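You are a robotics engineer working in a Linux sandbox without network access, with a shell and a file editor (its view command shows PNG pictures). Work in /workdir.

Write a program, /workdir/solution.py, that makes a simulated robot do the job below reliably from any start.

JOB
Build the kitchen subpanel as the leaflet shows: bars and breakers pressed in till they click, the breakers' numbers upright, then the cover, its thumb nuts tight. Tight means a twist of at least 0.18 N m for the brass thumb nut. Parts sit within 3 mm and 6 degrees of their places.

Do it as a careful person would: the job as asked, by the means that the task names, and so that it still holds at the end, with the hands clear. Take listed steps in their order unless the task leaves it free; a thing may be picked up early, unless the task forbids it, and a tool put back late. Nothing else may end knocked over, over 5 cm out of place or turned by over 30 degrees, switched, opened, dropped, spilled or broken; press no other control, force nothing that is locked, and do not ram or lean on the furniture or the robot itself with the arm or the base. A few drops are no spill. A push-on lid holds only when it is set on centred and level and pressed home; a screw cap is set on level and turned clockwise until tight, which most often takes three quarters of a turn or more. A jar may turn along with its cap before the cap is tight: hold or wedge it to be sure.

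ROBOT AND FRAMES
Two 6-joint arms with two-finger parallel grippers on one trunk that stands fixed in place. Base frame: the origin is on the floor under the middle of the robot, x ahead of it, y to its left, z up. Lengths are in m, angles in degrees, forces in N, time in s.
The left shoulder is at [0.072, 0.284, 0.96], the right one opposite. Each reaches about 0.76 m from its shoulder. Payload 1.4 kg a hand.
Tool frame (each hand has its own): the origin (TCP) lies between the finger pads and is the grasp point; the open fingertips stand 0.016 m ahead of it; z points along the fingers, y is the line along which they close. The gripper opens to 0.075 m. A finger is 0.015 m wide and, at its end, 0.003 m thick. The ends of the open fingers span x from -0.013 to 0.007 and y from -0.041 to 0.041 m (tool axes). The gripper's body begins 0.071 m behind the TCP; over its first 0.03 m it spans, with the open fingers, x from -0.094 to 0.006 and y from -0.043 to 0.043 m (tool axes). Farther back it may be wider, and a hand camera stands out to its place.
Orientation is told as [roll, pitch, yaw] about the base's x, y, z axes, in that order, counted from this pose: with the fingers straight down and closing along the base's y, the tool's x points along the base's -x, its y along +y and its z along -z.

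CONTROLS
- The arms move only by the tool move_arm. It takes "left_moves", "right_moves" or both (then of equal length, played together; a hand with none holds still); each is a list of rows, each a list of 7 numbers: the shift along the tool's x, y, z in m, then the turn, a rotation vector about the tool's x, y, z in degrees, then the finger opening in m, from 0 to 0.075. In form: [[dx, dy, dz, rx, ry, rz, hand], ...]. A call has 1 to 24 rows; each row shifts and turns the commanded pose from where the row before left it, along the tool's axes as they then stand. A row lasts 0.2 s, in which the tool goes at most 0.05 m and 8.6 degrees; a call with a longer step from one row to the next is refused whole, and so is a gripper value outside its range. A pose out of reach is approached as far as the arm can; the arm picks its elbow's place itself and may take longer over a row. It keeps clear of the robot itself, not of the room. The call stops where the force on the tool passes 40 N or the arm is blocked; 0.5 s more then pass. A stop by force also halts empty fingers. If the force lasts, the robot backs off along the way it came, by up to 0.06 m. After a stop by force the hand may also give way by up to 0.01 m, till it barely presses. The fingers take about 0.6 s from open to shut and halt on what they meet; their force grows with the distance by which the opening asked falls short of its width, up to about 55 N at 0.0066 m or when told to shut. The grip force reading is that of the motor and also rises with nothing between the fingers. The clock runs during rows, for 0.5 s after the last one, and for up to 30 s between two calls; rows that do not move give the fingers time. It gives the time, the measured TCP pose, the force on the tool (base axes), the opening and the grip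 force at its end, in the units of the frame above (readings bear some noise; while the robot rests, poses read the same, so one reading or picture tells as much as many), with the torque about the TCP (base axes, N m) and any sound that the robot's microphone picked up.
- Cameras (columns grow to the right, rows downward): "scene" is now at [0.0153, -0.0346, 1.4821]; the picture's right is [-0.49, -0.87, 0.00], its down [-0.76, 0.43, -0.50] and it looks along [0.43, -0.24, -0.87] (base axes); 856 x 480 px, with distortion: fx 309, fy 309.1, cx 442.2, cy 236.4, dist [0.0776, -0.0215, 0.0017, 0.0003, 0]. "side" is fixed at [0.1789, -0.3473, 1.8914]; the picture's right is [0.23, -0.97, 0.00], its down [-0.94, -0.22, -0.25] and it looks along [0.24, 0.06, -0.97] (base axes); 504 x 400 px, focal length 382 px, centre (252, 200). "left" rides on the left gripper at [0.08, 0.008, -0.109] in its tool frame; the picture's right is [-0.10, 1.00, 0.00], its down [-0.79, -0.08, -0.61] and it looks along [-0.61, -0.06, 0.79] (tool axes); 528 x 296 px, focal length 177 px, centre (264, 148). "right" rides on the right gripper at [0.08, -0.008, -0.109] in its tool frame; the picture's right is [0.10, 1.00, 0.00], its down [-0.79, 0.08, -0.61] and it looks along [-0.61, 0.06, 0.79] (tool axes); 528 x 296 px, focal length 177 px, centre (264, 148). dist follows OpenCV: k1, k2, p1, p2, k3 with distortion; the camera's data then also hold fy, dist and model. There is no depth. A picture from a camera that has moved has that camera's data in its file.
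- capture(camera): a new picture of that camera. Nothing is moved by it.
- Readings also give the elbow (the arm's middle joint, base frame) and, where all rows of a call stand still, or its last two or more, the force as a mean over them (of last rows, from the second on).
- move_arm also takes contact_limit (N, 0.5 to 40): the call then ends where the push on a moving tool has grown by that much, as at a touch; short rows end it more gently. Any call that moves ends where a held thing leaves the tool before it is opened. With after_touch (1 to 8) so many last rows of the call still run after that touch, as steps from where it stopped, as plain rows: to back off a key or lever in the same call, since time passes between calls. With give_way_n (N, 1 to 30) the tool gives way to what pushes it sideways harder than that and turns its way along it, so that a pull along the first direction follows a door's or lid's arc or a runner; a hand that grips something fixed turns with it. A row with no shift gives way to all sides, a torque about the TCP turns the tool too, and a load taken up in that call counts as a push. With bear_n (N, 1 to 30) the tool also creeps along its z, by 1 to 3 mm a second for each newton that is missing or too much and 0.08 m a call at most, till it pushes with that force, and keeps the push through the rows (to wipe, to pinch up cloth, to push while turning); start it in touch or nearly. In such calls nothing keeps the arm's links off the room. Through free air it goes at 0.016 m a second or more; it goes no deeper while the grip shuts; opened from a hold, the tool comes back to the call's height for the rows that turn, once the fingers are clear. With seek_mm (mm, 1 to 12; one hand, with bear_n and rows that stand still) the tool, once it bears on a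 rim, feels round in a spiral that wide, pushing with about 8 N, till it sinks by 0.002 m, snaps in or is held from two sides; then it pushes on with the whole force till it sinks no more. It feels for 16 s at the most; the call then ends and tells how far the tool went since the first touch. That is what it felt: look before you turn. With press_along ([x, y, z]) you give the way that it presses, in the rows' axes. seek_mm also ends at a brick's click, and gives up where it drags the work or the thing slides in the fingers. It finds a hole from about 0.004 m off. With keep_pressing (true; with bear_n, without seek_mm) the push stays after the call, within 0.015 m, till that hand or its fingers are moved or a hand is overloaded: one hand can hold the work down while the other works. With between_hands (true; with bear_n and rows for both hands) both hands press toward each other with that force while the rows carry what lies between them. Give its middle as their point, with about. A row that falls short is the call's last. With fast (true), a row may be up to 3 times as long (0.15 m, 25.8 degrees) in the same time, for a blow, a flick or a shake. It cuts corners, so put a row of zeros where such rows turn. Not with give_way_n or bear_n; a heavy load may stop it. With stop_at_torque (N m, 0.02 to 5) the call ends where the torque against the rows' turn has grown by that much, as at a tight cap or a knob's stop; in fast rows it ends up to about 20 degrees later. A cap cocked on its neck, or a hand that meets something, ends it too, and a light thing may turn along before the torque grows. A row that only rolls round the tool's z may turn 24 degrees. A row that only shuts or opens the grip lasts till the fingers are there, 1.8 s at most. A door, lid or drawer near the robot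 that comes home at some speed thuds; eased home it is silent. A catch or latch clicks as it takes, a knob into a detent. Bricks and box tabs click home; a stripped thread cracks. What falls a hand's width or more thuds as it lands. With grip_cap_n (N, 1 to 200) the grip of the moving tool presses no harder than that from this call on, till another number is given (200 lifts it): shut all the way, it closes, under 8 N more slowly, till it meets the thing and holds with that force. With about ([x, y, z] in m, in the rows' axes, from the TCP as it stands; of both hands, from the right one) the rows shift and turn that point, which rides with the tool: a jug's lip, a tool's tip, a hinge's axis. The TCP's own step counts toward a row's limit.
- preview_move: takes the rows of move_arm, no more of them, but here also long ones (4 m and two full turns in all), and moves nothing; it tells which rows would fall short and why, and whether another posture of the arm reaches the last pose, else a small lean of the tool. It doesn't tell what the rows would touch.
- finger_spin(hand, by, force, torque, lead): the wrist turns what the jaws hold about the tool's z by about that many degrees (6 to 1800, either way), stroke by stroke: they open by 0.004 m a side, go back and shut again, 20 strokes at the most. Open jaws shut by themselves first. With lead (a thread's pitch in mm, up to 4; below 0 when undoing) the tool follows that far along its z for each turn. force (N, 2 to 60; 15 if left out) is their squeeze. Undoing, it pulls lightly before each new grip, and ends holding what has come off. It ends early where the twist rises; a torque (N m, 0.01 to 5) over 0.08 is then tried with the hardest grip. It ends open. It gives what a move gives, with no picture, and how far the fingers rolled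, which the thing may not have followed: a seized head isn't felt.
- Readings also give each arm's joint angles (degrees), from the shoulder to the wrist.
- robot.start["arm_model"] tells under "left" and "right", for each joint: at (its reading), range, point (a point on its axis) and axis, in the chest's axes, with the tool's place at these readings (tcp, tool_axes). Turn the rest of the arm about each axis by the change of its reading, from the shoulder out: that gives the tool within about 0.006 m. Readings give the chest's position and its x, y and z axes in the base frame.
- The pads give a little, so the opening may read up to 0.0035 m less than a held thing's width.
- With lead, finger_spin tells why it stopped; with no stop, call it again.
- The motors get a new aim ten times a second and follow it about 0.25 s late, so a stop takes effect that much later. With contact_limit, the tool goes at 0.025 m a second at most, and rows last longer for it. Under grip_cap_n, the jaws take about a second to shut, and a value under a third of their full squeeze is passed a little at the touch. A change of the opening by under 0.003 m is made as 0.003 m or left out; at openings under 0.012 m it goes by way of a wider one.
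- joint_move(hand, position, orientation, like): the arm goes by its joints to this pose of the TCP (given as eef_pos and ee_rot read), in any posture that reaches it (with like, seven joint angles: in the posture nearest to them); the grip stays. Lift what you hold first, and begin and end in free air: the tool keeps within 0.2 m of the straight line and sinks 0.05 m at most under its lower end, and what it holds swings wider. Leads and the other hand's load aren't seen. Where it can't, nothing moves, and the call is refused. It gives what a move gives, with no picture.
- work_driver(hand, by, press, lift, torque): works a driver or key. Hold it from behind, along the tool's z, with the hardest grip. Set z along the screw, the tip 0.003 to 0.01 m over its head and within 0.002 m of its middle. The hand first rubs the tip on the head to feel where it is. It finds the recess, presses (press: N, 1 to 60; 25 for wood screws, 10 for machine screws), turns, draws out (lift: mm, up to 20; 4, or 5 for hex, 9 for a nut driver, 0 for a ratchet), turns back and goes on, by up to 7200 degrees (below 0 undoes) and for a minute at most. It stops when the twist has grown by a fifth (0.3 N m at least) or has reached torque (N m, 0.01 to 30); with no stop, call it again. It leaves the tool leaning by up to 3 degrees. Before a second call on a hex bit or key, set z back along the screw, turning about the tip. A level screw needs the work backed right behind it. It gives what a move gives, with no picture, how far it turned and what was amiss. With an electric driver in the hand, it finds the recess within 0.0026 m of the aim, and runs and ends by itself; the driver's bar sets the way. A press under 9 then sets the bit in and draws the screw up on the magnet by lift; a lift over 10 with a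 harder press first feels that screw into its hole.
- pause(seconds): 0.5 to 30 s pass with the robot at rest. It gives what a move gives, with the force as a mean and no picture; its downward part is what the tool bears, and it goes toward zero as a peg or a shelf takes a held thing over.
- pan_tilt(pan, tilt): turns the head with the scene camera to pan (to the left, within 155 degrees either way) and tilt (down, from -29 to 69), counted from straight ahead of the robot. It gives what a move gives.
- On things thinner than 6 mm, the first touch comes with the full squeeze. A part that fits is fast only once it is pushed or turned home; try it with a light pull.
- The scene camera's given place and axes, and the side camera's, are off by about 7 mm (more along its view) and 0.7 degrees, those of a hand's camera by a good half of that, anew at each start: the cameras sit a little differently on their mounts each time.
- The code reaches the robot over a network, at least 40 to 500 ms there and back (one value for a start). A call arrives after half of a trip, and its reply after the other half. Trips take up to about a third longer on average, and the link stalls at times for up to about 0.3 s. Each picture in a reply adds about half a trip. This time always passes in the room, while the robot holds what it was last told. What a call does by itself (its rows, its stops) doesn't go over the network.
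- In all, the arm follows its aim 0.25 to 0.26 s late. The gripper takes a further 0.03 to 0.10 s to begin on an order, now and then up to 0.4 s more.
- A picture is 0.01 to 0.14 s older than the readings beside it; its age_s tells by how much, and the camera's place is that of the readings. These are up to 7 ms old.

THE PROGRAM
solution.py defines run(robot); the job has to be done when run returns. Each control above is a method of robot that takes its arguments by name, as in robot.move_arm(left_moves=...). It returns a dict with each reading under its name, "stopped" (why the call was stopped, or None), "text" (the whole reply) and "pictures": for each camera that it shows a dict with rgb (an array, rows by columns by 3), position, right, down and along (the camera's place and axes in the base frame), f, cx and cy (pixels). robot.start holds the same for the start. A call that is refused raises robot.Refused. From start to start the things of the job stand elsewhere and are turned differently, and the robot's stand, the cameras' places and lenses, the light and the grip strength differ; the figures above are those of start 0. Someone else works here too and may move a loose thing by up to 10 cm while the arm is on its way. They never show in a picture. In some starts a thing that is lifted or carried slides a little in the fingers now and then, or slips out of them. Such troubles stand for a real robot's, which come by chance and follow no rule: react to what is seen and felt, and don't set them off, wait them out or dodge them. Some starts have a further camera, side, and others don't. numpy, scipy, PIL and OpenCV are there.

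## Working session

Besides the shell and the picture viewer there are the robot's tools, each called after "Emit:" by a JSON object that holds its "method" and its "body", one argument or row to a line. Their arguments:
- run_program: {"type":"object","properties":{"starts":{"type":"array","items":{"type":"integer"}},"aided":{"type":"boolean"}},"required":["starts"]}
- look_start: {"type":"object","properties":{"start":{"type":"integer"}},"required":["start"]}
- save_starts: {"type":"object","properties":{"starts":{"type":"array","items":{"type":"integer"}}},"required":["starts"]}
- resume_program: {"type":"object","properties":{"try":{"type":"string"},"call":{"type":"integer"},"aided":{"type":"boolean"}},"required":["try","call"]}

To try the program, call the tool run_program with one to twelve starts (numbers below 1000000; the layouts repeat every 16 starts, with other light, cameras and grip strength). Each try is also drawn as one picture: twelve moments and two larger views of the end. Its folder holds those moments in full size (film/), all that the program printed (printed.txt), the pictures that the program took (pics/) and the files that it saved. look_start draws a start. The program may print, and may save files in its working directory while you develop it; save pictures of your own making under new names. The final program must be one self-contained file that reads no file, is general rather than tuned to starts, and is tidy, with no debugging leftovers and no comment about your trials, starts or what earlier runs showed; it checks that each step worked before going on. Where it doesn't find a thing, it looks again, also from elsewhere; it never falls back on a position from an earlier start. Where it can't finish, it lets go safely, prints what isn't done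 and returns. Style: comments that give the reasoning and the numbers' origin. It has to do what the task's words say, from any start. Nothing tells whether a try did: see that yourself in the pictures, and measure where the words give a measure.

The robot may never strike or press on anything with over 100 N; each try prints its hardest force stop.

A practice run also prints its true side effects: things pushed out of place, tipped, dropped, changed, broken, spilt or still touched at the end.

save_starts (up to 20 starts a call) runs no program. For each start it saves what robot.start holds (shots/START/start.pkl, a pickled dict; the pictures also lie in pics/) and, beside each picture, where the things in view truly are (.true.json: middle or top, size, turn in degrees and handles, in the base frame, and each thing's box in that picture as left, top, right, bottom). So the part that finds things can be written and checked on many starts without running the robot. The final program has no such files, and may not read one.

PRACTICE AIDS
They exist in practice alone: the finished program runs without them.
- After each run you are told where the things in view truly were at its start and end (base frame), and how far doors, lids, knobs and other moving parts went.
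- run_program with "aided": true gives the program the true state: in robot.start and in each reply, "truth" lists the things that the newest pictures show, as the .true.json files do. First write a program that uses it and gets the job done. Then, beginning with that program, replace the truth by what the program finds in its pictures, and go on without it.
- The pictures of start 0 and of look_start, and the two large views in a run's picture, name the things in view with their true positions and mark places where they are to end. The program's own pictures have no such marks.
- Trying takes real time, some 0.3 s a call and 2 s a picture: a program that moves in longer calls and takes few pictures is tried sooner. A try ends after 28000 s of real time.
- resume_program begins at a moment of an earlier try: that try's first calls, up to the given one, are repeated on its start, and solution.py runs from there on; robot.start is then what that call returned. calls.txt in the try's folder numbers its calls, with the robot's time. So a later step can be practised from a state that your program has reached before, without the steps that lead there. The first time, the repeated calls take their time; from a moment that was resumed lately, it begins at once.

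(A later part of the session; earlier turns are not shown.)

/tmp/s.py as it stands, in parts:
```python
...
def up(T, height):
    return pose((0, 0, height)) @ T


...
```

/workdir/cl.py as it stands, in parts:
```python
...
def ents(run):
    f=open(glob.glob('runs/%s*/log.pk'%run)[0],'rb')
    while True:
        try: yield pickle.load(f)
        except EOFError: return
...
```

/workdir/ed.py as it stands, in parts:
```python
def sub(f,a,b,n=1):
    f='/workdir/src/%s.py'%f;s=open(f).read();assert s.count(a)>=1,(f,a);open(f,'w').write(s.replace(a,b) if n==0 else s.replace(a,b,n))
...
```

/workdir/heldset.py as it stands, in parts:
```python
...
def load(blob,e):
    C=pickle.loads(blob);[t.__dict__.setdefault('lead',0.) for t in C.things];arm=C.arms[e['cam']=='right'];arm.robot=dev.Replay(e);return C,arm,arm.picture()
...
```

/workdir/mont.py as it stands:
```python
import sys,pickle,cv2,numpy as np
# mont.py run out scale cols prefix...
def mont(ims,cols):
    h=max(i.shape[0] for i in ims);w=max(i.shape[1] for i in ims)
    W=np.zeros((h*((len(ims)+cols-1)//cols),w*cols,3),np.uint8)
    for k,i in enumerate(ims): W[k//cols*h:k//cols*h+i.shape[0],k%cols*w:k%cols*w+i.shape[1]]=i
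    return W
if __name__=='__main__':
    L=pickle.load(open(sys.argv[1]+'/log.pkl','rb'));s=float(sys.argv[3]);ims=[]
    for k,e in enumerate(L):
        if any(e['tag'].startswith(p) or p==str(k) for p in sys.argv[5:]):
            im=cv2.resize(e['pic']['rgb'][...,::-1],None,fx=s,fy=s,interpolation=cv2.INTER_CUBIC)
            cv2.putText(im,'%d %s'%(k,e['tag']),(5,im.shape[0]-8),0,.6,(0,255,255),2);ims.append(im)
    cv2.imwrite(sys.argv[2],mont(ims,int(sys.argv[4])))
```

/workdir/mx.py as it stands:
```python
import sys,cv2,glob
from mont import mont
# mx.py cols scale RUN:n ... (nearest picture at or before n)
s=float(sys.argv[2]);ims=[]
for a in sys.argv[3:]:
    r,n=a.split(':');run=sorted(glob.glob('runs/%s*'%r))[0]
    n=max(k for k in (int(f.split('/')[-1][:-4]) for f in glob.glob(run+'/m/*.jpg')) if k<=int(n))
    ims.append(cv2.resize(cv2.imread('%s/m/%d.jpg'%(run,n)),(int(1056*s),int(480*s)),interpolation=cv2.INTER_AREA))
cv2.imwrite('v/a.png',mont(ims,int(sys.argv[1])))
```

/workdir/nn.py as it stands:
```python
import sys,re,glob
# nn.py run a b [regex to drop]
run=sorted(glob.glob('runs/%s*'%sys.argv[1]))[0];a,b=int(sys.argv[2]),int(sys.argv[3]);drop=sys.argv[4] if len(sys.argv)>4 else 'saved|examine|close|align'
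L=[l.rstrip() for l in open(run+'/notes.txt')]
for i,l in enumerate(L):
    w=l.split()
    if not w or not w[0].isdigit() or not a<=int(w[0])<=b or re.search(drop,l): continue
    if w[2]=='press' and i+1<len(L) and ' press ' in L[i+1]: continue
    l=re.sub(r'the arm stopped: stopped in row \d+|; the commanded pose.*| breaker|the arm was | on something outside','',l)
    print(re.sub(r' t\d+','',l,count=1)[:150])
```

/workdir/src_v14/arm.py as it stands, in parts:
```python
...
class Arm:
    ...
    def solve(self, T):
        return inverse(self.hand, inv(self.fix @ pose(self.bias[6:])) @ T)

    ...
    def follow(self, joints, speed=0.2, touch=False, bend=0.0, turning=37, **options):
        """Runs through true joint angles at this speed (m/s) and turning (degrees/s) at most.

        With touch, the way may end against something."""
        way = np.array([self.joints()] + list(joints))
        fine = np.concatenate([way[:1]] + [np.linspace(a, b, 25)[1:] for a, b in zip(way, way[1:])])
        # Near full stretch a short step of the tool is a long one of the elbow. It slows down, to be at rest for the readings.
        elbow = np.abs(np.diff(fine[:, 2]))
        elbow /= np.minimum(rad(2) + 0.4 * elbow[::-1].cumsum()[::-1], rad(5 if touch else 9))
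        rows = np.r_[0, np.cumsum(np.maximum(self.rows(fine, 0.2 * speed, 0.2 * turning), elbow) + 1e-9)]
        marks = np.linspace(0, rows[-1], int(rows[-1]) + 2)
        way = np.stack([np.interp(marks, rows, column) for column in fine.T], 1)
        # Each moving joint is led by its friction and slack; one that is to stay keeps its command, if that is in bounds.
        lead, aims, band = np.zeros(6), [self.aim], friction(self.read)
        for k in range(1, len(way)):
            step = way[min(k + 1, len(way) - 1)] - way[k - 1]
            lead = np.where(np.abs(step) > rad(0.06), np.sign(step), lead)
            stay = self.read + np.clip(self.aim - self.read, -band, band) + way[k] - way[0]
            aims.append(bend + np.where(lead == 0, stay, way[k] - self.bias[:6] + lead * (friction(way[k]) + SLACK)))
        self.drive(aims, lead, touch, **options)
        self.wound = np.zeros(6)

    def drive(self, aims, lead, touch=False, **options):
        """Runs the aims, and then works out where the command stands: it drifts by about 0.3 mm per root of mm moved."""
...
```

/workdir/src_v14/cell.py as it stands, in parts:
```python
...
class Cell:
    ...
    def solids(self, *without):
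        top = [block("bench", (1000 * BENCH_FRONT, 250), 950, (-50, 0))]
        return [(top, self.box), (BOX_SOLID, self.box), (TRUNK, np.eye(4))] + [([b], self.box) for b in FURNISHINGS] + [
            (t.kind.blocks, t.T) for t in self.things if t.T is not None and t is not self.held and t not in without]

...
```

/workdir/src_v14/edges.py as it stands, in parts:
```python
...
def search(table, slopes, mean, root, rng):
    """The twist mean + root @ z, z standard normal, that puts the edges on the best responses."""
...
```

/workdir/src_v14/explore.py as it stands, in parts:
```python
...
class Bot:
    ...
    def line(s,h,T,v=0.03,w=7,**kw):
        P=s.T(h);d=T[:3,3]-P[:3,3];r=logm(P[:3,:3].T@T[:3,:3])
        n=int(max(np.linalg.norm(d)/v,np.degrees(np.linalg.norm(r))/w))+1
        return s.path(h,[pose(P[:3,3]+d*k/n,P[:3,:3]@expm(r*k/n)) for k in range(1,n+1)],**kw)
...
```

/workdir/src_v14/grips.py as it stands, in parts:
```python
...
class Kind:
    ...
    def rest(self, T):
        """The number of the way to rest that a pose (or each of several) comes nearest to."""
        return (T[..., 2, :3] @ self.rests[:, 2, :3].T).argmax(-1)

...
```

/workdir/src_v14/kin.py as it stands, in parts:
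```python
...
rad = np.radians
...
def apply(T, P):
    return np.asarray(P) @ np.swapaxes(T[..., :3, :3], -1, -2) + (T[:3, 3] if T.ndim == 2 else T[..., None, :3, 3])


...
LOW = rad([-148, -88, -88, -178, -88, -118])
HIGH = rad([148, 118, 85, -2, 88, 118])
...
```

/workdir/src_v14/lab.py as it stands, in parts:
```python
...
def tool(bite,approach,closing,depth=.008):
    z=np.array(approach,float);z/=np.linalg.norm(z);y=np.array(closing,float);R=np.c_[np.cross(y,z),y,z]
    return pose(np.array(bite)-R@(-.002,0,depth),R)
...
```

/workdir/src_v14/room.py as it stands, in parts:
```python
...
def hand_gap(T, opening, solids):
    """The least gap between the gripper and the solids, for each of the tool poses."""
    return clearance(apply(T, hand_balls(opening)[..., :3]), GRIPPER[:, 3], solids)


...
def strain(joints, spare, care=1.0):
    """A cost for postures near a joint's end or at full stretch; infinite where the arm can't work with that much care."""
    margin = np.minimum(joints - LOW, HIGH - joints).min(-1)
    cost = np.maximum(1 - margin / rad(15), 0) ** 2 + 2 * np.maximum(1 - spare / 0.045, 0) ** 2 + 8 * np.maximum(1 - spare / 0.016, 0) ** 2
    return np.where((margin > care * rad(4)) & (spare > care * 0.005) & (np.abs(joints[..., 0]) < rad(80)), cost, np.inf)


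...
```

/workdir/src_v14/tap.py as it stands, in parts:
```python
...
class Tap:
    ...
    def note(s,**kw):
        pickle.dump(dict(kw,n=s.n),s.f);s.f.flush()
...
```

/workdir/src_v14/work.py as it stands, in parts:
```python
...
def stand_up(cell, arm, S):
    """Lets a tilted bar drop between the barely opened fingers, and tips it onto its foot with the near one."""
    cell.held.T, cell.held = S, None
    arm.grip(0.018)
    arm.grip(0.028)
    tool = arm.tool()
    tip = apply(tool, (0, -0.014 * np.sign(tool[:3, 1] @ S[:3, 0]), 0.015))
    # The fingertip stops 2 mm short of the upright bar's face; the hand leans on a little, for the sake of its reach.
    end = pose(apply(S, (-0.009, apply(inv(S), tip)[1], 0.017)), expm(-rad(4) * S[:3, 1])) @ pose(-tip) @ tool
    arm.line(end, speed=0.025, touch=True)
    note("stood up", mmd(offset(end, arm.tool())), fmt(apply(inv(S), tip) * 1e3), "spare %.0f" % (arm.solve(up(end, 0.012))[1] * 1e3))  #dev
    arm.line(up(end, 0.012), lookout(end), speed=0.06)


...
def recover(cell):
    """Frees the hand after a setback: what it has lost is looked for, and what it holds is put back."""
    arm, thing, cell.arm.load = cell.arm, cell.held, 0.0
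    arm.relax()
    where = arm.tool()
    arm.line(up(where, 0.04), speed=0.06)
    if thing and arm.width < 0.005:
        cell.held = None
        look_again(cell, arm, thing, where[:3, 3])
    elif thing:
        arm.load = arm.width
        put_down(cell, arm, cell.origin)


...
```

```bash
cd /workdir; cat q3.py; cat cl.py; python nn.py 047_start128 0 100 | cut -c1-200 | grep -v raked | tail -22
```

```text
import sys
from cl import *
# q3.py run name x y a b : truth of the named thing nearest (x,y) mm at captures a..b
run,name,x,y,a,b=sys.argv[1:3]+list(map(float,sys.argv[3:7]));prev=None
for e in ents(run):
    if a<=e['n']<=b and e.get('truth'):
        c=[t for t in e['truth'] if name in t['name'] and 'centre' in t]
        if c:
            t=min(c,key=lambda t:np.hypot(t['centre'][0]*1e3-x,t['centre'][1]*1e3-y));s='%s yaw %.0f tilt %s z %s'%([round(v*1e3) for v in t['centre']],t['yaw'],t['tilt'],[round(v*1e3) for v in t['foot_top_z']])
            if s!=prev: print(e['n'],s)
            prev=s
    if e['n']>b: break
import sys,glob,pickle
import numpy as np
def ents(run):
    f=open(glob.glob('runs/%s*/log.pk'%run)[0],'rb')
    while True:
        try: yield pickle.load(f)
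        except EOFError: return
if __name__=='__main__':
  run,a,b=sys.argv[1],int(sys.argv[2]),int(sys.argv[3])
  for e in ents(run):
    if a<=e['n']<=b:
        if e['call']=='move_arm':
            h='left' if 'left_moves' in e['kw'] else 'right';r=e['r'];M=np.array(e['kw'][h+'_moves'])
            print(e['n'],h[0],len(M),{k:v for k,v in e['kw'].items() if 'moves' not in k} or '',(np.array(r[h+'_eef_pos'])*1e3).round().astype(int).tolist(),np.round(r[h+'_ee_rot']).astype(int).tolist(),'w%.1f/%.0f g%.0f'%(r[h+'_gripper_width']*1e3,M[-1,6]*1e3,r[h+'_gripper_force']),'F',np.round(r[h+'_ft_force']).astype(int).tolist(),r.get('heard') or '',(r['stopped'] or '')[11:70])
        else: print(e['n'],e['call'],e.get('cam',''))
    if e['n']>b: break
43 missing []
43 raking thumb nut [0 2 10 63 227] [-0.49 -0.87] []
43 plan ground bar S[336 -117]-rz0/0-S-rz30/60-E-rx60/60-E
52 gripped [-0.4 -1.4 1.2 0.1 0.1 -0.1] w 23.4 of 24.0, open 44 [0 0 16]
53 carry to 0 0.0
55 watch [-1.9 -0.4 30.9 -0.2 -0.1 -0.6] held 0.80 [-0.2 -0.4 -0.4 -0.1 -0.4 -0.6]  1155 0.52 T[0.3 -0.2 0.1]
59 down [-1.8 1.5 0.5 0.7 -0.1 0.1] [-2.0 1.4 0.4 0.8 0.0 0.1] [-2.0 1.0 0.5 0.6 -0.0 -0.1]
70 gripped [-0.1 -0.7 1.0 0.1 -0.1 -0.1] w 23.4 of 24.0, open 44 [0 0 20]
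71 carry to 0 0.0
74 watch [-0.5 -5.3 20.4 -0.8 1.0 0.3] held 0.75 [-0.2 0.1 -0.4 -0.1 -0.5 -0.0]  2329 0.62 T[-0.8 0.2 -0.2]
80 down [0.6 1.1 0.8 -0.3 -0.2 0.4] [0.3 0.3 -0.6 -0.4 -0.3 0.3] [0.6 0.6 0.1 -0.3 -0.5 0.4]
90 gripped [-0.1 -0.9 0.2 0.5 -0.1 0.1] w 13.4 of 14.0, open 34 [0 0 40]
91 rake over 10.9 [144 -103] [-58 -105]
93 watch [-1.0 6.8 47.1 1.5 1.9 0.4] held 0.65 [-1.3 -0.8 -0.3 0.1 -1.4 0.0]  68 0.79 T[-7.7 2.1 -0.6]
93 rake down 10.9 [144 -103] [-58 -105]
95 watch [2.5 -0.4 27.1 -0.3 -2.1 0.2] held 0.66 [0.5 -0.6 0.4 0.8 0.4 -0.5]  145 0.71 T[-9.3 3.3 -4.5]
99 rake down [4.0 0.0 4.2 0.7 -2.3 -0.7]
```

```bash
cd /workdir; cat > q4.py <<'E'
import sys
from cl import *
# q4.py run a b : truth changes of all things (nearest match), moves > 4 mm while listed
run,a,b=sys.argv[1],int(sys.argv[2]),int(sys.argv[3]);known=[]
for e in ents(run):
    if e['n']>b: break
    tr=e.get('truth')
    if not tr: continue
    for t in tr:
        if 'centre' not in t: continue
        c=np.array(t['centre'])*1e3
        same=[k for k in known if k[0]==t['name']]
        d=[np.linalg.norm(k[1]-c) for k in same]
        if not same or min(d)>4:
            if e['n']>=a: print(e['n'],t['name'][:30],c.round().astype(int).tolist(),'yaw %.0f'%t['yaw'],'tilt',t['tilt'])
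            known.append((t['name'],c))
E
python q4.py 047_start128 0 260 | grep -v "ground" | head -50; python cl.py 047_start128 130 152
```

```text
5 grey subpanel cover [526, 125, 740] yaw 6 tilt 0
5 red breaker [500, -372, 764] yaw 105 tilt 0
5 blue breaker [447, -464, 764] yaw -73 tilt 0
5 white breaker [373, -651, 742] yaw -12 tilt 90
5 wide green breaker [569, -470, 755] yaw 85 tilt 90
5 red breaker [338, -259, 742] yaw 161 tilt 90
5 red breaker [460, -553, 764] yaw -22 tilt 0
5 blue breaker [377, -571, 764] yaw -86 tilt 0
5 white breaker [697, -538, 742] yaw -59 tilt 90
5 blue breaker [580, -593, 742] yaw 129 tilt 90
5 short neutral bar [549, -29, 737] yaw 3 tilt 90
5 short neutral bar [423, -206, 742] yaw -86 tilt 0
5 brass thumb nut [416, -62, 738] yaw -89 tilt 0
5 brass thumb nut [362, -27, 738] yaw 17 tilt 0
5 brass thumb nut [693, -303, 738] yaw -153 tilt 0
65 red breaker [359, -178, 742] yaw 160 tilt 90
106 brass thumb nut [650, -390, 738] yaw -163 tilt 0
142 red breaker [361, -186, 742] yaw -11 tilt 90
150 red breaker [367, -195, 742] yaw 156 tilt 90
181 red breaker [372, -209, 742] yaw -70 tilt 90
192 red breaker [381, -224, 742] yaw 149 tilt 90
130 l 1  [445, -9, 793] [-3, 41, 58] w13.4/0 g55 F [3, -2, 2]  
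131 l 2  [444, -8, 816] [-2, 41, 59] w13.4/0 g55 F [0, 0, -4]  
132 l 24  [379, -138, 820] [0, -50, -91] w13.4/0 g55 F [3, -2, -2]  
133 l 3  [358, -116, 793] [1, -50, -92] w13.4/0 g54 F [4, -4, -2]  
134 capture left
135 l 1  [373, -128, 790] [6, -53, -96] w13.4/0 g55 F [-5, 4, 2]  
136 l 2  [373, -128, 790] [6, -53, -96] w13.4/0 g55 F [-3, 2, 3]  
137 l 1  [373, -127, 790] [6, -53, -96] w13.4/0 g55 F [-2, 0, 1]  
138 l 5  [373, -130, 789] [6, -54, -97] w13.4/0 g55 F [-3, 4, 6]  
139 l 4  [374, -133, 788] [6, -56, -98] w13.4/0 g55 F [-2, 2, 8]  
140 l 1  [376, -133, 789] [7, -56, -98] w13.4/0 g55 F [-1, 2, 3]  
141 l 8  [368, -186, 793] [0, -50, -62] w13.4/0 g55 F [-4, 6, 2]  
142 capture left
143 l 2  [378, -206, 794] [2, -53, -63] w13.4/0 g55 F [-2, 5, 5]  
144 l 2  [378, -205, 793] [2, -53, -63] w13.4/0 g55 F [-2, 3, 7]  
145 l 1  [379, -205, 794] [2, -53, -63] w13.4/0 g55 F [0, 3, 4]  
146 l 6  [380, -208, 791] [2, -54, -63] w13.4/0 g55 F [-2, 4, 8]  
147 l 4  [384, -214, 790] [3, -55, -63] w13.4/0 g55 F [-2, 3, 10]  
148 l 2  [387, -214, 793] [3, -56, -63] w13.4/0 g55 F [1, -2, 2]  
149 l 13  [430, -72, 824] [-15, -51, 6] w13.4/0 g55 F [-3, -4, 7]  
150 capture left
151 l 4  [445, -78, 827] [-24, -54, 16] w13.4/0 g56 F [-1, 0, 1]  row 4 (left hand): the arm was blocked; the commanded pose 
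152 l 1  [444, -78, 827] [-24, -54, 16] w13.4/0 g55 F [0, 2, 0]  
```

```bash
cd /workdir; python mx.py 2 0.7 047_start128:134 047_start128:142 047_start128:150 047_start128:192
```

```text
(no output)
```

View /workdir/v/a.png

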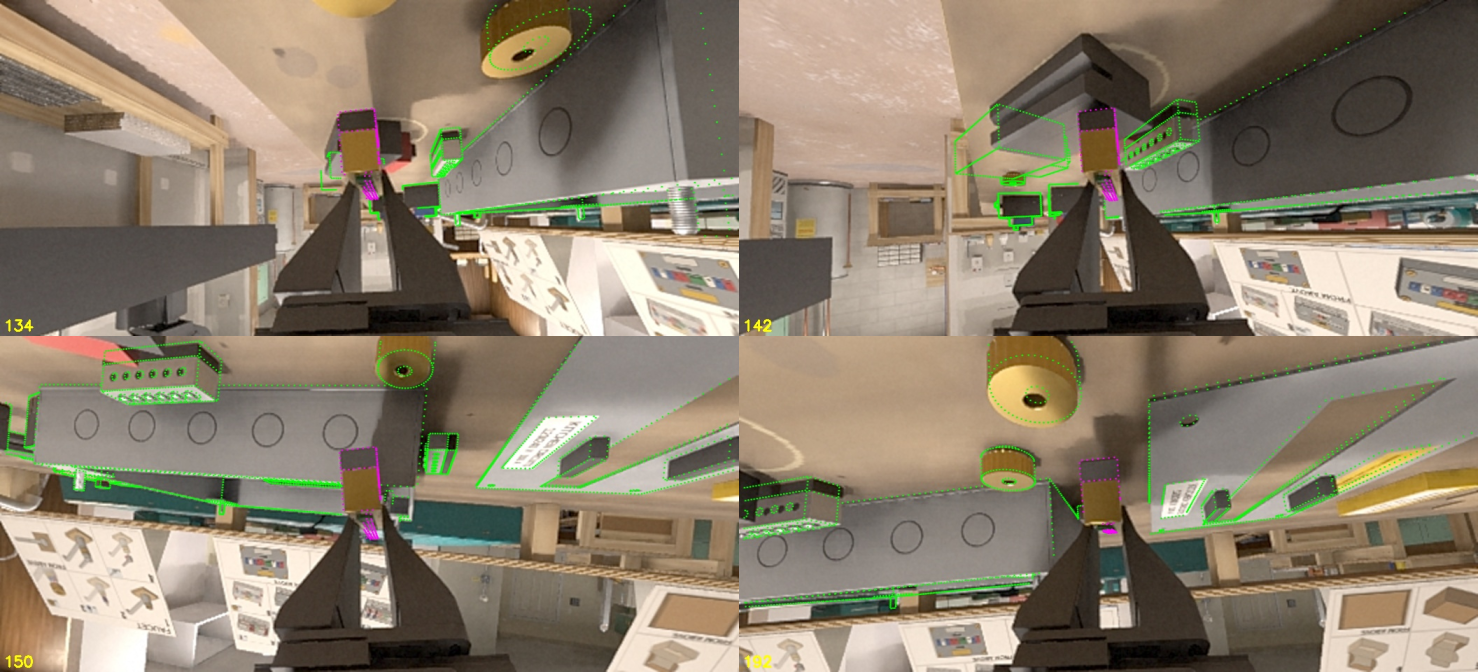

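```bash
cd /workdir; cat > e56.py <<'E'
from ed import *
sub('arm',"""        self.drive(aims, lead, touch, **options)
        self.wound""","""        # The joints' ends hold for the readings, which differ from the true angles.
        aims[1:] = np.clip(aims[1:], np.minimum(LOW + rad(1.5), self.aim), np.maximum(HIGH - rad(1.5), self.aim))
        self.drive(aims, lead, touch, **options)
        self.wound""")
sub('work',"""    where = arm.tool()
    arm.line(up(where, 0.04), speed=0.06)
""","""    where = arm.tool()
    with contextlib.suppress(Stopped):
        arm.line(up(where, 0.04), speed=0.06)
""")
sub('work',"""    arm.line(end, speed=0.025, touch=True)
    note("stood""","""    # It rises first, or it would hook under the funnel.
    arm.line(up(tool, max(S[2, 3] + 0.015 - tip[2], 0)), end, speed=0.025, touch=True)
    note("stood""")
E
python e56.py; python nn.py 047_start128 590 760 | cut -c1-200 | grep -v "grope\|find " | head -24; grep -n "LOW\b" src/kin.py | head -3; cat src/colours.py | sed -n 1,75p | cut -c1-170
```

```text
595 worked [1.7 -2.5 1.9 1.0]
596 watch [-0.3 -0.1 2.2 0.3 0.5 -0.4] held 0.66 [-0.1 -0.3 0.5 0.2 0.7 -0.0]  1237 0.53 T[0.2 0.2 -1.2]
598 fingertip cost 3.8 [-2 0 24] -15
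601 seated [1.8 -0.1 0.9 -0.6 -3.6 -1.0] [0.62 0.42 0.51] [0.71 0.59 0.57] True right lean 18 T[-1.1 -0.0 0.1]
606 landed [1.5 -0.6 0.8 0.6 -0.8 -1.4]
609 press 24.0 [0 0 -26] [-0.2 -0.9] [24 24 21 24 24] None snap
611 next neutral bar 10.6 1.6
611 plan neutral bar S[538 -37]-ly45/45-S-rz40/50-E-lx40/50-U-rx0/0-U
621 gripped [-16.5 6.0 -1.5 -1.1 -2.8 1.6] w 74.9 of 70.0, open 75 [-0 5 19]
623 SETBACK neutral bar the fingers missed
625 next neutral bar 10.1 2.6
625 plan neutral bar S[537 -36]-ly45/45-S-rz40/50-E-lx40/50-U-rx0/0-U
628 replan [0.0 9.8 0.5 5.5 0.0 0.0] 0.0
628 NO MOVE neutral bar 1
646 NO MOVE neutral bar 1
665 NO MOVE neutral bar 1
684 NO MOVE neutral bar 1
703 2 neutral bar FAILED
703 next green 7.9 0.9
703 plan green S[554 -476]-rz50/40-E-ry50/40-U-ry20/20-U
711 gripped [-0.8 -0.9 0.5 0.1 0.0 0.1] w 44.8 of 45.0, open 65 [-21 1 18]
712 carry to 0 0.0
715 watch [6.5 -1.7 28.1 -1.8 -0.9 0.5] held 0.77 [0.5 -0.1 0.1 -0.7 -0.1 -0.6]  1130 0.64 T[-1.0 -0.7 1.9]
719 down [1.2 1.0 -0.4 -0.2 -0.4 0.3] [0.6 1.0 -1.9 -0.2 -0.1 0.2] [1.4 0.9 -1.5 -0.1 -0.3 0.0]
57:LOW = rad([-148, -88, -88, -178, -88, -118])
from grips import *


def tints(rgb):
    """Brightness and two tints, as logarithms; the offset keeps the grain of dark pixels down."""
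    return np.log(np.asarray(rgb, np.float32) + 6) @ np.array([[1 / 3, 1, 0], [1 / 3, -1, 1], [1 / 3, 0, -1]], np.float32)


def bench_colour(pixels):
    """The bench's colour among pixels of it and of parts: in any light it is the warmest that covers much."""
    if len(pixels) < 300:
        return COLOURS[0, 0]
    warmth = tints(pixels) @ (0, 1, 1)
    return np.median(pixels[np.abs(warmth - np.percentile(warmth, 75, method="lower")) < 0.13], 0)


def likeness(seen, colour, brightness, grain, fading):
    """How likely these tints are for a colour. Shade and glare change brightness and a tint's strength, but hardly which it is."""
    mean = tints(colour)
    tint = mean * (0, 1, 1)
    spread = np.diag([brightness] + [grain + 0.05 * np.linalg.norm(tint)] * 2) ** 2 + fading ** 2 * np.outer(tint, tint)
    z = (seen - mean) @ np.linalg.cholesky(np.linalg.inv(spread)).astype(np.float32)
    q = 1 / (1 + np.einsum("...k,...k", z, z) / 5)
    return (q * q) * (q * q) / np.float32(np.linalg.det(spread) ** 0.5)


def weigh_colours(cam, bench):
    """Gives the camera its odds: per pixel, for each paint on top and on a side, from -100 (surely not) to 100 (just so)."""
    picture = tints(cv2.GaussianBlur(cam.image, (0, 0), 0.6)) - tints(bench) + tints(COLOURS[0, 0])
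    cam.odds = np.zeros((cam.h, cam.w, 2 * len(PAINTS)), np.int8)
    for seen, odds in zip(np.array_split(picture, 8), np.array_split(cam.odds, 8)):
        likes = np.stack([likeness(seen, *args) for top, side in COLOURS for args in ((top, 0.25, 0.025, 0.2), (side, 0.35, 0.05, 0.25))], -1)
        likes[..., 0] = likeness(seen, COLOURS[0, 0], 0.3, 0.015, 0.08)
        # Brass that mirrors a lamp is too bright for the camera, and pales.
        likes[..., 2 * PAINTS.index("brass")] += likeness(seen, (260, 255, 175), 0.2, 0.05, 0.4)
        # Tin mirrors what is round it: its top comes in any grey, its sides in a paler tint of the bench.
        tin = 2 * PAINTS.index("tin")
        likes[..., tin:tin + 2] += likeness(seen, (118, 115, 113), 0.4, 0.03, 0.2)[..., None]
        likes[..., tin + 1] += likeness(seen, COLOURS[tin // 2, 1], 0.28, 0.012, 0.12)
        # A nut's polished top is as often dark as its side is bright.
        likes[..., -2:] = 0.75 * likes[..., 2 * PAINTS.index("brass"):][..., :2].sum(2, keepdims=True)
        usual = 0.4 * likes[..., :1] + 0.6 * likes.mean(2, keepdims=True)
        odds[:] = 100 * (likes - usual) / (likes + usual)


def cover_up(mask, cam, solids):
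    """Marks the pixels that the solids, given as (blocks, pose), cover."""
    corners = np.indices((2, 2, 2)).reshape(3, -1).T
    for blocks, T in solids:
        for lo, hi, *_ in blocks:
            # Long blocks go in pieces, since the lens bends their outline and a part of them may lie behind the camera.
            cuts = ((hi - lo) / 0.16).astype(int) + 1
            cells = np.indices(cuts).reshape(3, -1).T[:, None] + corners
            Q = apply(inv(cam.T) @ T, lo + cells * (hi - lo) / cuts)
            for uv in cam.pixels(Q[Q[..., 2].max(1) > 0.02]).clip(-8000, 8000):
                cv2.fillConvexPoly(mask, cv2.convexHull((uv * 4).astype(np.int32)), 1, shift=2)
    return mask


def foremost(poses, scores, count, apart):
    """The poses with the highest scores, leaving out those nearer than apart (m) and 30 degrees to a better one."""
    best, scores = [], scores.copy()
    while len(best) < count and np.isfinite(scores.max()):
        best.append(poses[scores.argmax()])
        scores[(np.abs(poses - best[-1])[:, :3] < (0.5, 0.5, 0.5, apart)).all((1, 2))] = -np.inf
    return np.array(best)


class Look:
    """What a shape looks like from each of 218 directions: points spread evenly over its outline, with their paints.

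    The first MARKS of them lie on its telltale paint."""
    MARKS, POINTS = 32, 112

    def __init__(self, shape, paint):
```

```bash
cd /workdir; cat heldset.py; cat t5.py | head -30; cat src/cam.py; cat src/tap.py
```

```text
import sys,os,pickle,glob
os.environ['OPENBLAS_NUM_THREADS']='1'
sys.path[:0]=['/workdir/src','/workdir']
from work import *
import dev
cv2.setNumThreads(1)
def load(blob,e):
    C=pickle.loads(blob);[t.__dict__.setdefault('lead',0.) for t in C.things];arm=C.arms[e['cam']=='right'];arm.robot=dev.Replay(e);return C,arm,arm.picture()
def truth_in_tool(C,arm,cam,e):
    """true centre in the tool frame, whether the box was located"""
    ok=C.locate(arm,cam) is not None;t=C.held;tool=arm.tool();m=apply(tool@inv(C.anchor),t.kind.middle)
    c=[apply(C.box@inv(TRUEBOX(C)),x['centre']) for x in e['truth'] if t.name.split()[0] in x['name'] and 'centre' in x]
    return (apply(inv(tool),min(c,key=lambda c:np.linalg.norm(c-m))) if c else None),ok
if __name__=='__main__':
    out=[]
    for f in sorted(glob.glob('data/held_*.pk')):
        for pics in pickle.load(open(f,'rb')):
            G=None;cs=[]
            for blob,e in pics:
                C,arm,cam=load(blob,e);G=C.anchor if G is None else G;C.anchor=G
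                c,ok=truth_in_tool(C,arm,cam,e)
                if c is not None: cs.append((e['n'],c-apply(inv(G),C.held.kind.middle),ok,-arm.tool()[2,:3]))
            if cs:
                out.append((f[-5:-3],C.held.name,G,cs))
                good=[c for c in cs if c[2]] or cs;d=good[0][1]
                if np.hypot(d[0],d[2])>.0055: print(f[-5:-3],cs[0][0],C.held.name[:5],'xyz'[np.abs(G[:3,1]).argmax()],' '.join(fmt(c[1]*1e3,0)+'?'*(not c[2]) for c in cs[:3]),'g0',fmt(-(C.held.T@G)[2,[0,2]],1),'g',fmt(cs[0][3][[0,2]],1),'pad-mid',fmt((apply(inv(G),C.held.kind.middle)-PAD)[[0,2]]*1e3,0))
    pickle.dump(out,open('data/heldtruth.pk','wb'));print(len(out))
def snaps(run):
    S={};f=open(glob.glob('runs/%s*/snap.pk'%run)[0],'rb')
    while True:
        try: n,tag,b=pickle.load(f);S[n]=b
        except Exception: return S
from task import *
import search
def cs(run,a,b):
    S=snaps(run);tags={}
    f=open(glob.glob('runs/%s*/snap.pk'%run)[0],'rb')
    while True:
        try: n,tag,_=pickle.load(f);tags[n]=tag
        except EOFError: break
    for e in ents(run):
        if e['n']>b: break
        if e['n']>=a and e['n'] in S and e['call']=='capture' and tags[e['n']]!='watch': yield e['n'],tags[e['n']],S[e['n']],e
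def er(C,t,T,e):
    bx=TRUEBOX(C)@inv(C.box);m=apply(bx@T,t.kind.middle);x=min([x for x in e['truth'] if t.name.split()[0] in x['name']],key=lambda x:np.linalg.norm(np.array(x['centre'])-m))
    return 'err %s tilt %.0f/%d at %s'%(fmt((np.array(x['centre'])-m)*1e3,0),np.degrees(np.arccos(T[2,2])),x['tilt'],fmt(np.array(x['centre'])*1e3,0))
if __name__=='__main__':
  for n,tag,blob,e in cs('045_start124',1457,1460):
    C,arm,cam=load(blob,e);t=C.things[tag[1]];C.locate(arm,cam);t.strayed=True
    print(n,examine(C,arm,cam,t),er(C,t,t.T,e))
  search.note=lambda *a,**k:print(a[2],end=' ')
  for n,tag,blob,e in cs('045_start114',875,1035):
    C,arm,cam=load(blob,e);t=C.things[tag[1]];C.locate(arm,cam);t0=time.time();print(n,tag[0],'elev %.0f'%np.degrees(np.arcsin((cam.T[2,3]-t.middle[2])/np.linalg.norm(cam.T[:3,3]-t.middle))),end=' ')
    claim(C,cam,t);T=grope(C,arm,cam,t,[t.T]);print(T is not None and er(C,t,T,e),'%.0fs'%(time.time()-t0))
from kin import *


class Camera:
    """A new picture from the named camera, with its lens and its pose T (camera to base)."""

    def __init__(self, robot, name):
        picture = robot.capture(camera=name)["pictures"][name]
        self.name, self.rgb = name, picture["rgb"]
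        u, _, v = np.linalg.svd(np.c_[picture["right"], picture["down"], picture["along"]])
        self.T = pose(picture["position"], u @ v)
        self.f = np.array([picture["f"], picture.get("fy", picture["f"])], float)
        self.c = np.array([picture["cx"], picture["cy"]], float) - 0.5
        self.dist = np.array(picture.get("dist", np.zeros(5)), float)
        self.h, self.w = self.rgb.shape[:2]
        self.image = self.rgb.astype(np.float32)
        # Per pixel: whether the robot hides it, to what depth a part may be sought there, and how well known things explain it.
        self.hidden, self.free, self.explained = np.zeros((3, self.h, self.w), np.float32)
        self.bench = self.odds = None

    def pixels(self, Q):
        """Pixels of points given in the camera's own frame."""
        z = np.maximum(Q[..., 2], 1e-3)
        x, y = Q[..., 0] / z, Q[..., 1] / z
        if self.dist.any():
            k1, k2, p1, p2, k3 = self.dist.tolist()
            r2 = np.minimum(x * x + y * y, 3.5)
            g = 1 + r2 * (k1 + r2 * (k2 + r2 * k3))
            x, y = x * g + 2 * p1 * x * y + p2 * (r2 + 2 * x * x), y * g + 2 * p2 * x * y + p1 * (r2 + 2 * y * y)
        return np.stack([x * float(self.f[0]) + float(self.c[0]), y * float(self.f[1]) + float(self.c[1])], -1)

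    def project(self, P):
        return self.pixels(apply(inv(self.T), P))

    def rays(self, uv):
        """Directions in the base frame through pixels."""
        uv = np.asarray(uv, float)
        xy = (uv - self.c) / self.f
        if self.dist.any() and xy.size:
            xy = cv2.undistortPoints(xy.reshape(-1, 1, 2), np.eye(3), self.dist).reshape(uv.shape)
        return np.concatenate([xy, np.ones(uv.shape[:-1] + (1,))], -1) @ self.T[:3, :3].T

    def on_plane(self, uv, z):
        d = self.rays(uv)
        return self.T[:3, 3] + d * ((z - self.T[2, 3]) / np.minimum(d[..., 2], -1e-3))[..., None]
"""Development only: records calls and pictures."""
import pickle,zlib,time
import numpy as np
class Tap:
    def __init__(s,r):
        s.r=r;s.start=r.start;s.Refused=r.Refused;s.last=r.start;s.f=open('log.pk','wb');s.tag='';s.truth=None;s.n=0;s.t0=time.time();s.limit=1e9;s.slim={k:v for k,v in r.start.items() if k not in('pictures','truth')}
    def note(s,**kw):
        pickle.dump(dict(kw,n=s.n),s.f);s.f.flush()
    def __getattr__(s,name):
        def call(**kw):
            if time.time()-s.t0>s.limit: raise TimeoutError('wall limit')
            r=getattr(s.r,name)(**kw);s.n+=1
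            if name=='capture':
                s.truth=r.get('truth')
                s.note(call=name,cam=kw['camera'],tag=s.tag,pic=r['pictures'][kw['camera']],truth=r.get('truth'),last=s.slim,heard=r.get('heard'))
            else:
                s.slim={k:v for k,v in r.items() if k not in('pictures','truth')};s.last=r
                s.note(call=name,tag=s.tag,kw=kw,r=s.slim)
            return r
        return call
```

```bash
cd /workdir; python cl.py 047_start128 611 628; python mx.py 2 0.7 047_start128:615 047_start128:614 047_start128:628 2>&1 | tail -1; ls runs/047_start128/m | awk -F. '$1>608 && $1<632' | tr '\n' ' '; python q3.py 047_start128 neutral 549 -29 0 700
```

```text
611 r 2  [486, -144, 816] [-1, -17, -16] w8.0/8 g0 F [7, 1, -1]  
612 l 1  [148, 494, 1029] [-1, -9, 64] w74.9/75 g0 F [1, 1, 0]  
613 r 16  [143, -476, 1037] [0, -5, -65] w8.0/8 g0 F [1, -3, 2]  
614 l 23  [549, -9, 810] [2, -46, -90] w74.9/75 g0 F [-8, 3, 0]  
615 capture left
616 l 1  [548, -10, 810] [2, -46, -90] w74.9/75 g0 F [-4, 1, 1]  
617 l 4  [552, -23, 774] [4, -46, -92] w74.9/75 g0 F [-1, 2, 0]  
618 l 3  [556, -28, 765] [5, -47, -92] w74.9/75 g0 F [-6, 5, 5]  
619 l 1  [555, -34, 764] [5, -48, -93] w74.9/75 g0 F [-7, 3, 7]  
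620 l 2  [557, -36, 764] [6, -48, -93] w74.9/75 g0 F [3, -1, 8]  
621 l 1  [558, -36, 765] [7, -49, -93] w74.9/75 g0 F [7, -1, 4]  
622 l 1  [558, -36, 765] [6, -49, -93] w74.9/75 g0 F [3, 1, 6]  
623 l 3  [541, 0, 789] [0, -44, -88] w74.9/75 g0 F [5, -2, -2]  
624 l 1  [539, 2, 787] [0, -43, -88] w74.9/75 g0 F [1, 0, -1]  
625 l 4  [537, 3, 822] [-1, -43, -87] w74.9/75 g0 F [0, 0, -2]  
626 l 1  [537, 3, 823] [-1, -43, -87] w74.9/75 g0 F [-1, 1, -2]  
627 l 1  [554, -2, 812] [4, -46, -91] w74.9/75 g0 F [-5, 2, 1]  
628 capture left
615.jpg 628.jpg 5 [549, -29, 737] yaw 3 tilt 90 z [730, 744]
628 [540, -29, 737] yaw 8 tilt 90 z [730, 744]
```

```bash
cd /workdir; python mx.py 1 0.9 047_start128:615 047_start128:628; python nn.py 047_start128 612 628 '^$' | cut -c1-220; grep -h "^61[2-9]\|^62[0-8]" runs/047_start128/notes.txt | cut -c1-220
```

```text
615 examine neutral bar [0.34 0.35 0.43 0.58 0.06 0.06 0.32] [0.80 0.45 0.29 0.47 0.37 0.34 0.80] [2252] 0 True [0 -0 -2 -0 0 0] lead 0.25
615 close located 667 0.67 [0.1 -0.6 -1.4] [0.4 0.3 -0.0]
621 gripped [-16.5 6.0 -1.5 -1.1 -2.8 1.6] w 74.9 of 70.0, open 75 [-0 5 19]
623 SETBACK neutral bar the fingers missed
625 saved neutral bar cpu 695 rss 469
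625 next neutral bar 10.1 2.6
625 plan neutral bar S[537 -36]-ly45/45-S-rz40/50-E-lx40/50-U-rx0/0-U
628 examine neutral bar [0.06 0.05 0.32 0.17 0.05 0.24] [0.58 0.39 0.41 0.34 0.38 0.81] [2008] 5 True [0 10 0 5 0 0] lead 0.25
628 close located 701 0.67 [0.8 -0.0 -3.0] [0.2 0.0 -0.1]
628 replan [0.0 9.8 0.5 5.5 0.0 0.0] 0.0
628 saved neutral bar cpu 702 rss 469
628 NO MOVE neutral bar 1
615 t1637 examine neutral bar [0.34 0.35 0.43 0.58 0.06 0.06 0.32] [0.80 0.45 0.29 0.47 0.37 0.34 0.80] [2252] 0 True [0 -0 -2 -0 0 0] lead 0.25
615 t1637 close located 667 0.67 [0.1 -0.6 -1.4] [0.4 0.3 -0.0]
621 t1645 gripped [-16.5 6.0 -1.5 -1.1 -2.8 1.6] w 74.9 of 70.0, open 75 [-0 5 19]
623 t1647 SETBACK neutral bar the fingers missed
625 t1649 saved neutral bar cpu 695 rss 469
625 t1649 next neutral bar 10.1 2.6
625 t1649 plan neutral bar S[537 -36]-ly45/45-S-rz40/50-E-lx40/50-U-rx0/0-U
628 t1656 examine neutral bar [0.06 0.05 0.32 0.17 0.05 0.24] [0.58 0.39 0.41 0.34 0.38 0.81] [2008] 5 True [0 10 0 5 0 0] lead 0.25
628 t1656 close located 701 0.67 [0.8 -0.0 -3.0] [0.2 0.0 -0.1]
628 t1656 replan [0.0 9.8 0.5 5.5 0.0 0.0] 0.0
628 t1656 saved neutral bar cpu 702 rss 469
628 t1656 NO MOVE neutral bar 1
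```

View /workdir/v/a.png

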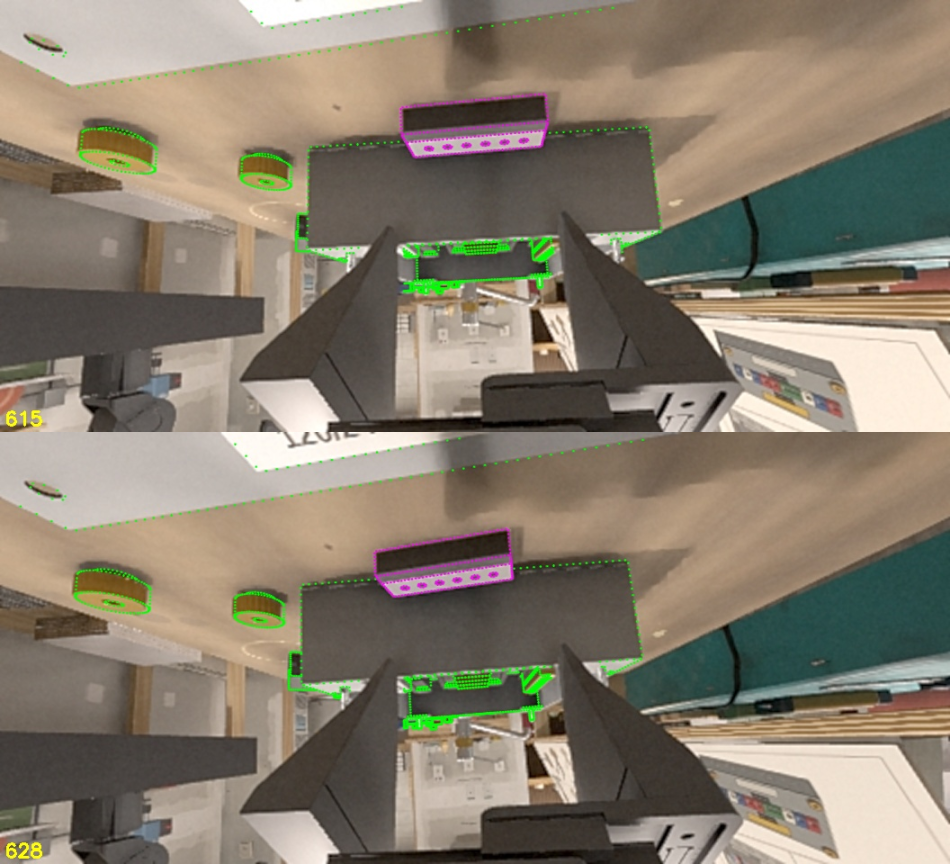

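```bash
cd /workdir; cat src/grips.py; cat > t20.py <<'E'
from heldset import *
for n in (611,628):
    C=pickle.load(open('runs/047_start128/c/%d.cell'%n,'rb'));t=[t for t in C.things if t.name=='neutral bar' and not t.home][0];k=t.kind
    cov=[t for t in C.things if t.name=='cover'][0]
    print(n,fmt(six(inv(C.box)@t.T),0),fmt(six(inv(C.box)@cov.T),0),fmt(six(C.box),1))
    g=np.nonzero(k.clear[k.rest(t.T)])[0];S=C.solids(t)
    for a in C.arms:
      for T in t.T@k.turns:
        tools=T@k.tools[g];st=strain(*a.solve(tools));ok=np.isfinite(st)&(k.widths[g]>.06)
        for i in np.nonzero(ok)[0]:
            gaps=[hand_gap(tools[i:i+1],.075,[s])[0] for s in S]
            if gaps[1]>-.004 and tools[i,1,2]<0: print(' ',a.hand,g[i],'lean %.0f'%np.degrees(np.arccos(-tools[i,2,2])),'camz %.2f'%tools[i,2,0],'st %.1f'%st[i],'sp %.0f'%(a.solve(tools[i])[1]*1e3),'bench %.1f box %.1f other %.1f'%(gaps[0]*1e3,gaps[1]*1e3,min(gaps[2:])*1e3),fmt(apply(inv(t.T),tools[i,:3,3])*1e3,0))
E
python t20.py | head -50
```

```text
from room import *

FINGERS = GRIPPER[(GRIPPER[:, 4] != 0) & (GRIPPER[:, 2] > 0)]


def grips(axis, width, bites, risk=0.0, fitting=False, step=10):
    """Grasps that close along one of a part's axes with the pads at the bites (mm), from all round that axis.

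    Each is (tool pose in the part's frame, width, risk, whether the part may be fitted with it).
    For fitting, a bite's height is that of the fingers' lowest point, since that is what must clear the neighbours."""
    y, first = np.eye(3)[axis], -np.eye(3)[0 if axis == 2 else 2]
    turns = [np.c_[np.cross(s * y, z), s * y, z] for z in rot(axis, rad(np.arange(0, 360, step))) @ first for s in (1, -1)]
    tools = [pose(np.array(bite) / 1000 - R @ PAD, R) for bite in bites for R in turns]
    if fitting:
        tools = [up(T, -(((FINGERS[:, :3] - PAD) @ T[2, :3]) - FINGERS[:, 3]).min()) for T in tools if T[2, 2] < -0.45]
    return [(T, width / 1000, risk, fitting) for T in tools]


class Kind:
    """A kind of part: its shape, the ways it rests on the bench, and the ways to hold it."""

    def __init__(self, blocks, rests, grasps, alike=1, step=0.002):
        self.shape = Shape(blocks, step)
        self.blocks = [b for b in blocks if np.prod(b[1] - b[0]) > 5e-7]  # for collisions: without labels and screws
        low, high = np.min([b[0] for b in self.blocks], 0), np.max([b[1] for b in self.blocks], 0)
        self.middle, self.size = (low + high) / 2, high - low
        self.rests = np.array([pose((0, 0, np.abs(R[2]) @ self.size / 2) - R @ self.middle, R) for R, _ in rests])
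        self.fees = np.array([fee for _, fee in rests])
        self.turns = pose((0, 0, 0), rot(2, np.arange(alike) * 2 * np.pi / alike))
        tools, widths, risks, final = (np.array(v) for v in zip(*grasps))
        # With the jaws 2.5 mm off the part's faces, all else of the part has to be 2 mm from the gripper.
        keep = hand_gap(tools, widths + 0.005, [(self.blocks, np.eye(4))]) > 0.002
        clear = np.array([self.above_bench(T, tools, widths) for T in self.rests])
        keep &= clear.any(0)
        self.tools, self.widths, self.risks, self.final, self.clear = tools[keep], widths[keep], risks[keep], final[keep], clear[:, keep]
        self.outline = np.unique(np.concatenate([lattice(lo, hi, 0.015) for lo, hi, *_ in self.blocks]).round(3), axis=0)
        self.centre = np.average([(lo + hi) / 2 for lo, hi, *_ in self.blocks], 0, [np.prod(hi - lo) for lo, hi, *_ in self.blocks])

    def rest(self, T):
        """The number of the way to rest that a pose (or each of several) comes nearest to."""
        return (T[..., 2, :3] @ self.rests[:, 2, :3].T).argmax(-1)

    def resting(self, T):
        """Whether it lies flat on the bench at this pose."""
        return np.abs((T - up(self.rests[self.rest(T)], BENCH))[2] / (1, 1, 1, 0.04)).max() < 0.03

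    def alike(self, poses, T):
        """Which of the poses face the same way as T, to 50 degrees."""
        return np.einsum("nij,kij->nk", poses[:, :3, :3], (T @ self.turns)[:, :3, :3]).max(1) > 1 + 2 * np.cos(rad(50))

    def footprint(self, rest):
        """Points, in the part's frame, that cover what it stands over when it rests so, 8 mm above the bench."""
        P = apply(self.rests[rest], np.concatenate([lattice(lo, hi, 0.018) for lo, hi, *_ in self.blocks]))
        return apply(inv(self.rests[rest]), np.unique((P * (1, 1, 0) + (0, 0, 0.008)).round(3), axis=0))

    @staticmethod
    def above_bench(T, tools, widths):
        """Which grasps of a part resting at T point downward and keep the gripper off the bench."""
        tools = T @ tools
        return ((apply(tools, hand_balls(widths)[..., :3])[..., 2] - GRIPPER[:, 3]).min(1) > 0.0015) & (tools[:, 2, 2] < -0.2)


# Ways to rest, each with the planner's fee for putting a part down so (infinite: it is only found so).
UPRIGHT = [(np.eye(3), 0.0)]
ON_SIDE = [(rot(0, rad(a)), 0.0) for a in (90, -90)]


def breaker(paint, poles):
    width, sides = poles * PITCH - 0.8, (0,) if poles == 1 else (-13, 0, 13)
    # Fitted by the number's half of the nose, shallow enough that the neighbours stop the fingers only 10 mm short.
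    grasps = grips(1, width, [(7, 0, 51.5)], 0, True) + grips(1, width, [(x, 0, 32) for x in (-25, 25)], 0.2, step=15)
    grasps += grips(0, 40, [(0, y, 55) for y in sides], 0.1)
    grasps += grips(2, 45, [(x, y, 22.5) for x in (-31, 31) for y in sides], 0.2)
    return Kind(breaker_blocks(paint, poles), UPRIGHT + ON_SIDE + [(rot(1, rad(a)), 0.2) for a in (90, -90)], grasps)


def bar(paint, screw, half):
    grasps = [g for y in (0, 0.45, -0.45) + (0.8, -0.8) * (half > 36) for g in grips(0, 14, [(0, y * half, 12)], abs(y), True)]
    grasps += grips(0, 14, [(0, s * half / 2, 12) for s in (-1, 1)], 0.1)
    grasps += grips(2, 24, [(x, s * 0.6 * half, 12) for x in (-2.5, 2.5) for s in (-1, 0, 1)], 0.1)
    if half < 36:
        grasps += grips(1, 2 * half, [(x, 0, 14) for x in (-2.5, 2.5)], 0.8, step=5)
    rests = UPRIGHT + [(rot(1, rad(a)), 0.0) for a in (90, -90)] + [(rot(0, rad(a)), 0.5) for a in (90, -90)]
    return Kind(bar_blocks(paint, screw, half), rests, grasps, 2)


KINDS = {"ground bar": bar("brass", "green", 50), "neutral bar": bar("tin", "tin", 35), "green breaker": breaker("green", 2),
         **{paint + " breaker": breaker(paint, 1) for paint in ("red", "blue", "white")},
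         "cover": Kind(cover_blocks(), UPRIGHT, grips(0, 11, [(x, 0, 5) for x in (-40, 40)], 0, True, 5), step=0.004),
         "thumb nut": Kind(nut_blocks(), UPRIGHT + [(rot(1, rad(a)), fee) for a, fee in ((90, 2.0), (-90, 2.0), (180, np.inf))],
                           grips(1, 26, [(0, 0, 3.5)], 0, True, 5) + grips(1, 26, [(0, 0, z) for z in (4.5, 10)], 0.5), 24, 0.0015)}
611 [-1 182 7 67 71 -67] [-23 325 0 0 0 96] [536.7 -207.2 730.0 0.0 0.0 -0.7]
  left 568 lean 50 camz -0.77 st 0.0 sp 40 bench 1.5 box 6.9 other -1.2 [-9 0 5]
  left 569 lean 45 camz -0.71 st 0.2 sp 30 bench 1.9 box 2.8 other 3.6 [-10 0 6]
  left 570 lean 40 camz -0.64 st 0.7 sp 19 bench 2.0 box -1.2 other 11.6 [-10 0 6]
628 [-12 183 7 76 -65 76] [-23 325 0 0 0 96] [536.7 -207.2 730.0 0.0 0.0 -0.7]
  left 674 lean 45 camz -0.71 st 0.0 sp 51 bench 1.9 box -0.7 other 4.6 [10 -0 6]
  left 675 lean 50 camz -0.77 st 0.0 sp 63 bench 1.5 box 3.4 other 0.2 [9 -0 5]
```

```bash
cd /workdir; for r in runs/04[3-7]_*; do grep -H -B0 "gripped" $r/notes.txt; done | awk '{print}' > /tmp/g.txt; wc -l /tmp/g.txt; python - <<'E'
import re,numpy as np
n70=0
for l in open('/tmp/g.txt'):
    m=re.search(r'runs/(\S+)/notes.txt:(\d+) t\d+ gripped \[(.*?)\] w (\S+) of (\S+), open (\d+) \[(.*)\]',l)
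    if not m: continue
    v=np.array(m[3].split(),float);w,W=float(m[4]),float(m[5])
    if W==70: n70+=1
    if not -5<w-W<2 or np.linalg.norm(v[:3])>6: print(m[1],m[2],v,w,W,m[6],m[7])
print(n70)
E
```

```text
1917 /tmp/g.txt
044_start72 510 [  6.7  -6.1 -12.7   2.3   1.6   0.5] 65.3 45.0 65 -0 5 28
044_start72 523 [ 12.   -8.  -10.2   3.    3.5   1.6] 57.3 45.0 57 -1 14 24
044_start72 536 [  0.6  -7.7 -15.4   2.2   1.2  -0.6] 65.1 45.0 65 0 0 28
044_start94 135 [  8.2  -2.6 -15.7   0.8   2.7   0.8] 30.9 11.0 31 0 0 24
044_start94 148 [  8.5  -2.9 -13.1  -0.4   3.8  -0.5] 30.9 11.0 31 0 0 24
044_start94 163 [  9.9  -2.  -12.4   0.9   3.6   0.5] 30.9 11.0 31 0 0 24
044_start94 176 [ 10.9  -2.4 -13.5   1.    3.9  -0.2] 30.9 11.0 31 0 0 24
044_start94 191 [-6.7 -1.2 -6.9 -0.4 -1.1 -0.4] 30.9 11.0 31 0 0 24
044_start94 204 [-6.5 -1.9 -6.9 -0.4 -1.5 -0.3] 30.8 11.0 31 0 0 24
045_start114 928 [ -9.5  16.9 -10.   -4.2  -1.7   2.8] 60.5 40.0 60 0 0 28
045_start125 477 [  1.7   1.  -15.2   0.5   0.2  -0. ] 59.7 40.0 60 0 0 24
047_start128 621 [-16.5   6.   -1.5  -1.1  -2.8   1.6] 74.9 70.0 75 -0 5 19
047_start130 554 [ 2.9 -4.3  5.3  1.   1.1  0.1] 59.5 40.0 60 0 0 24
17grep: runs/046_start1/notes.txt: No such file or directory
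```

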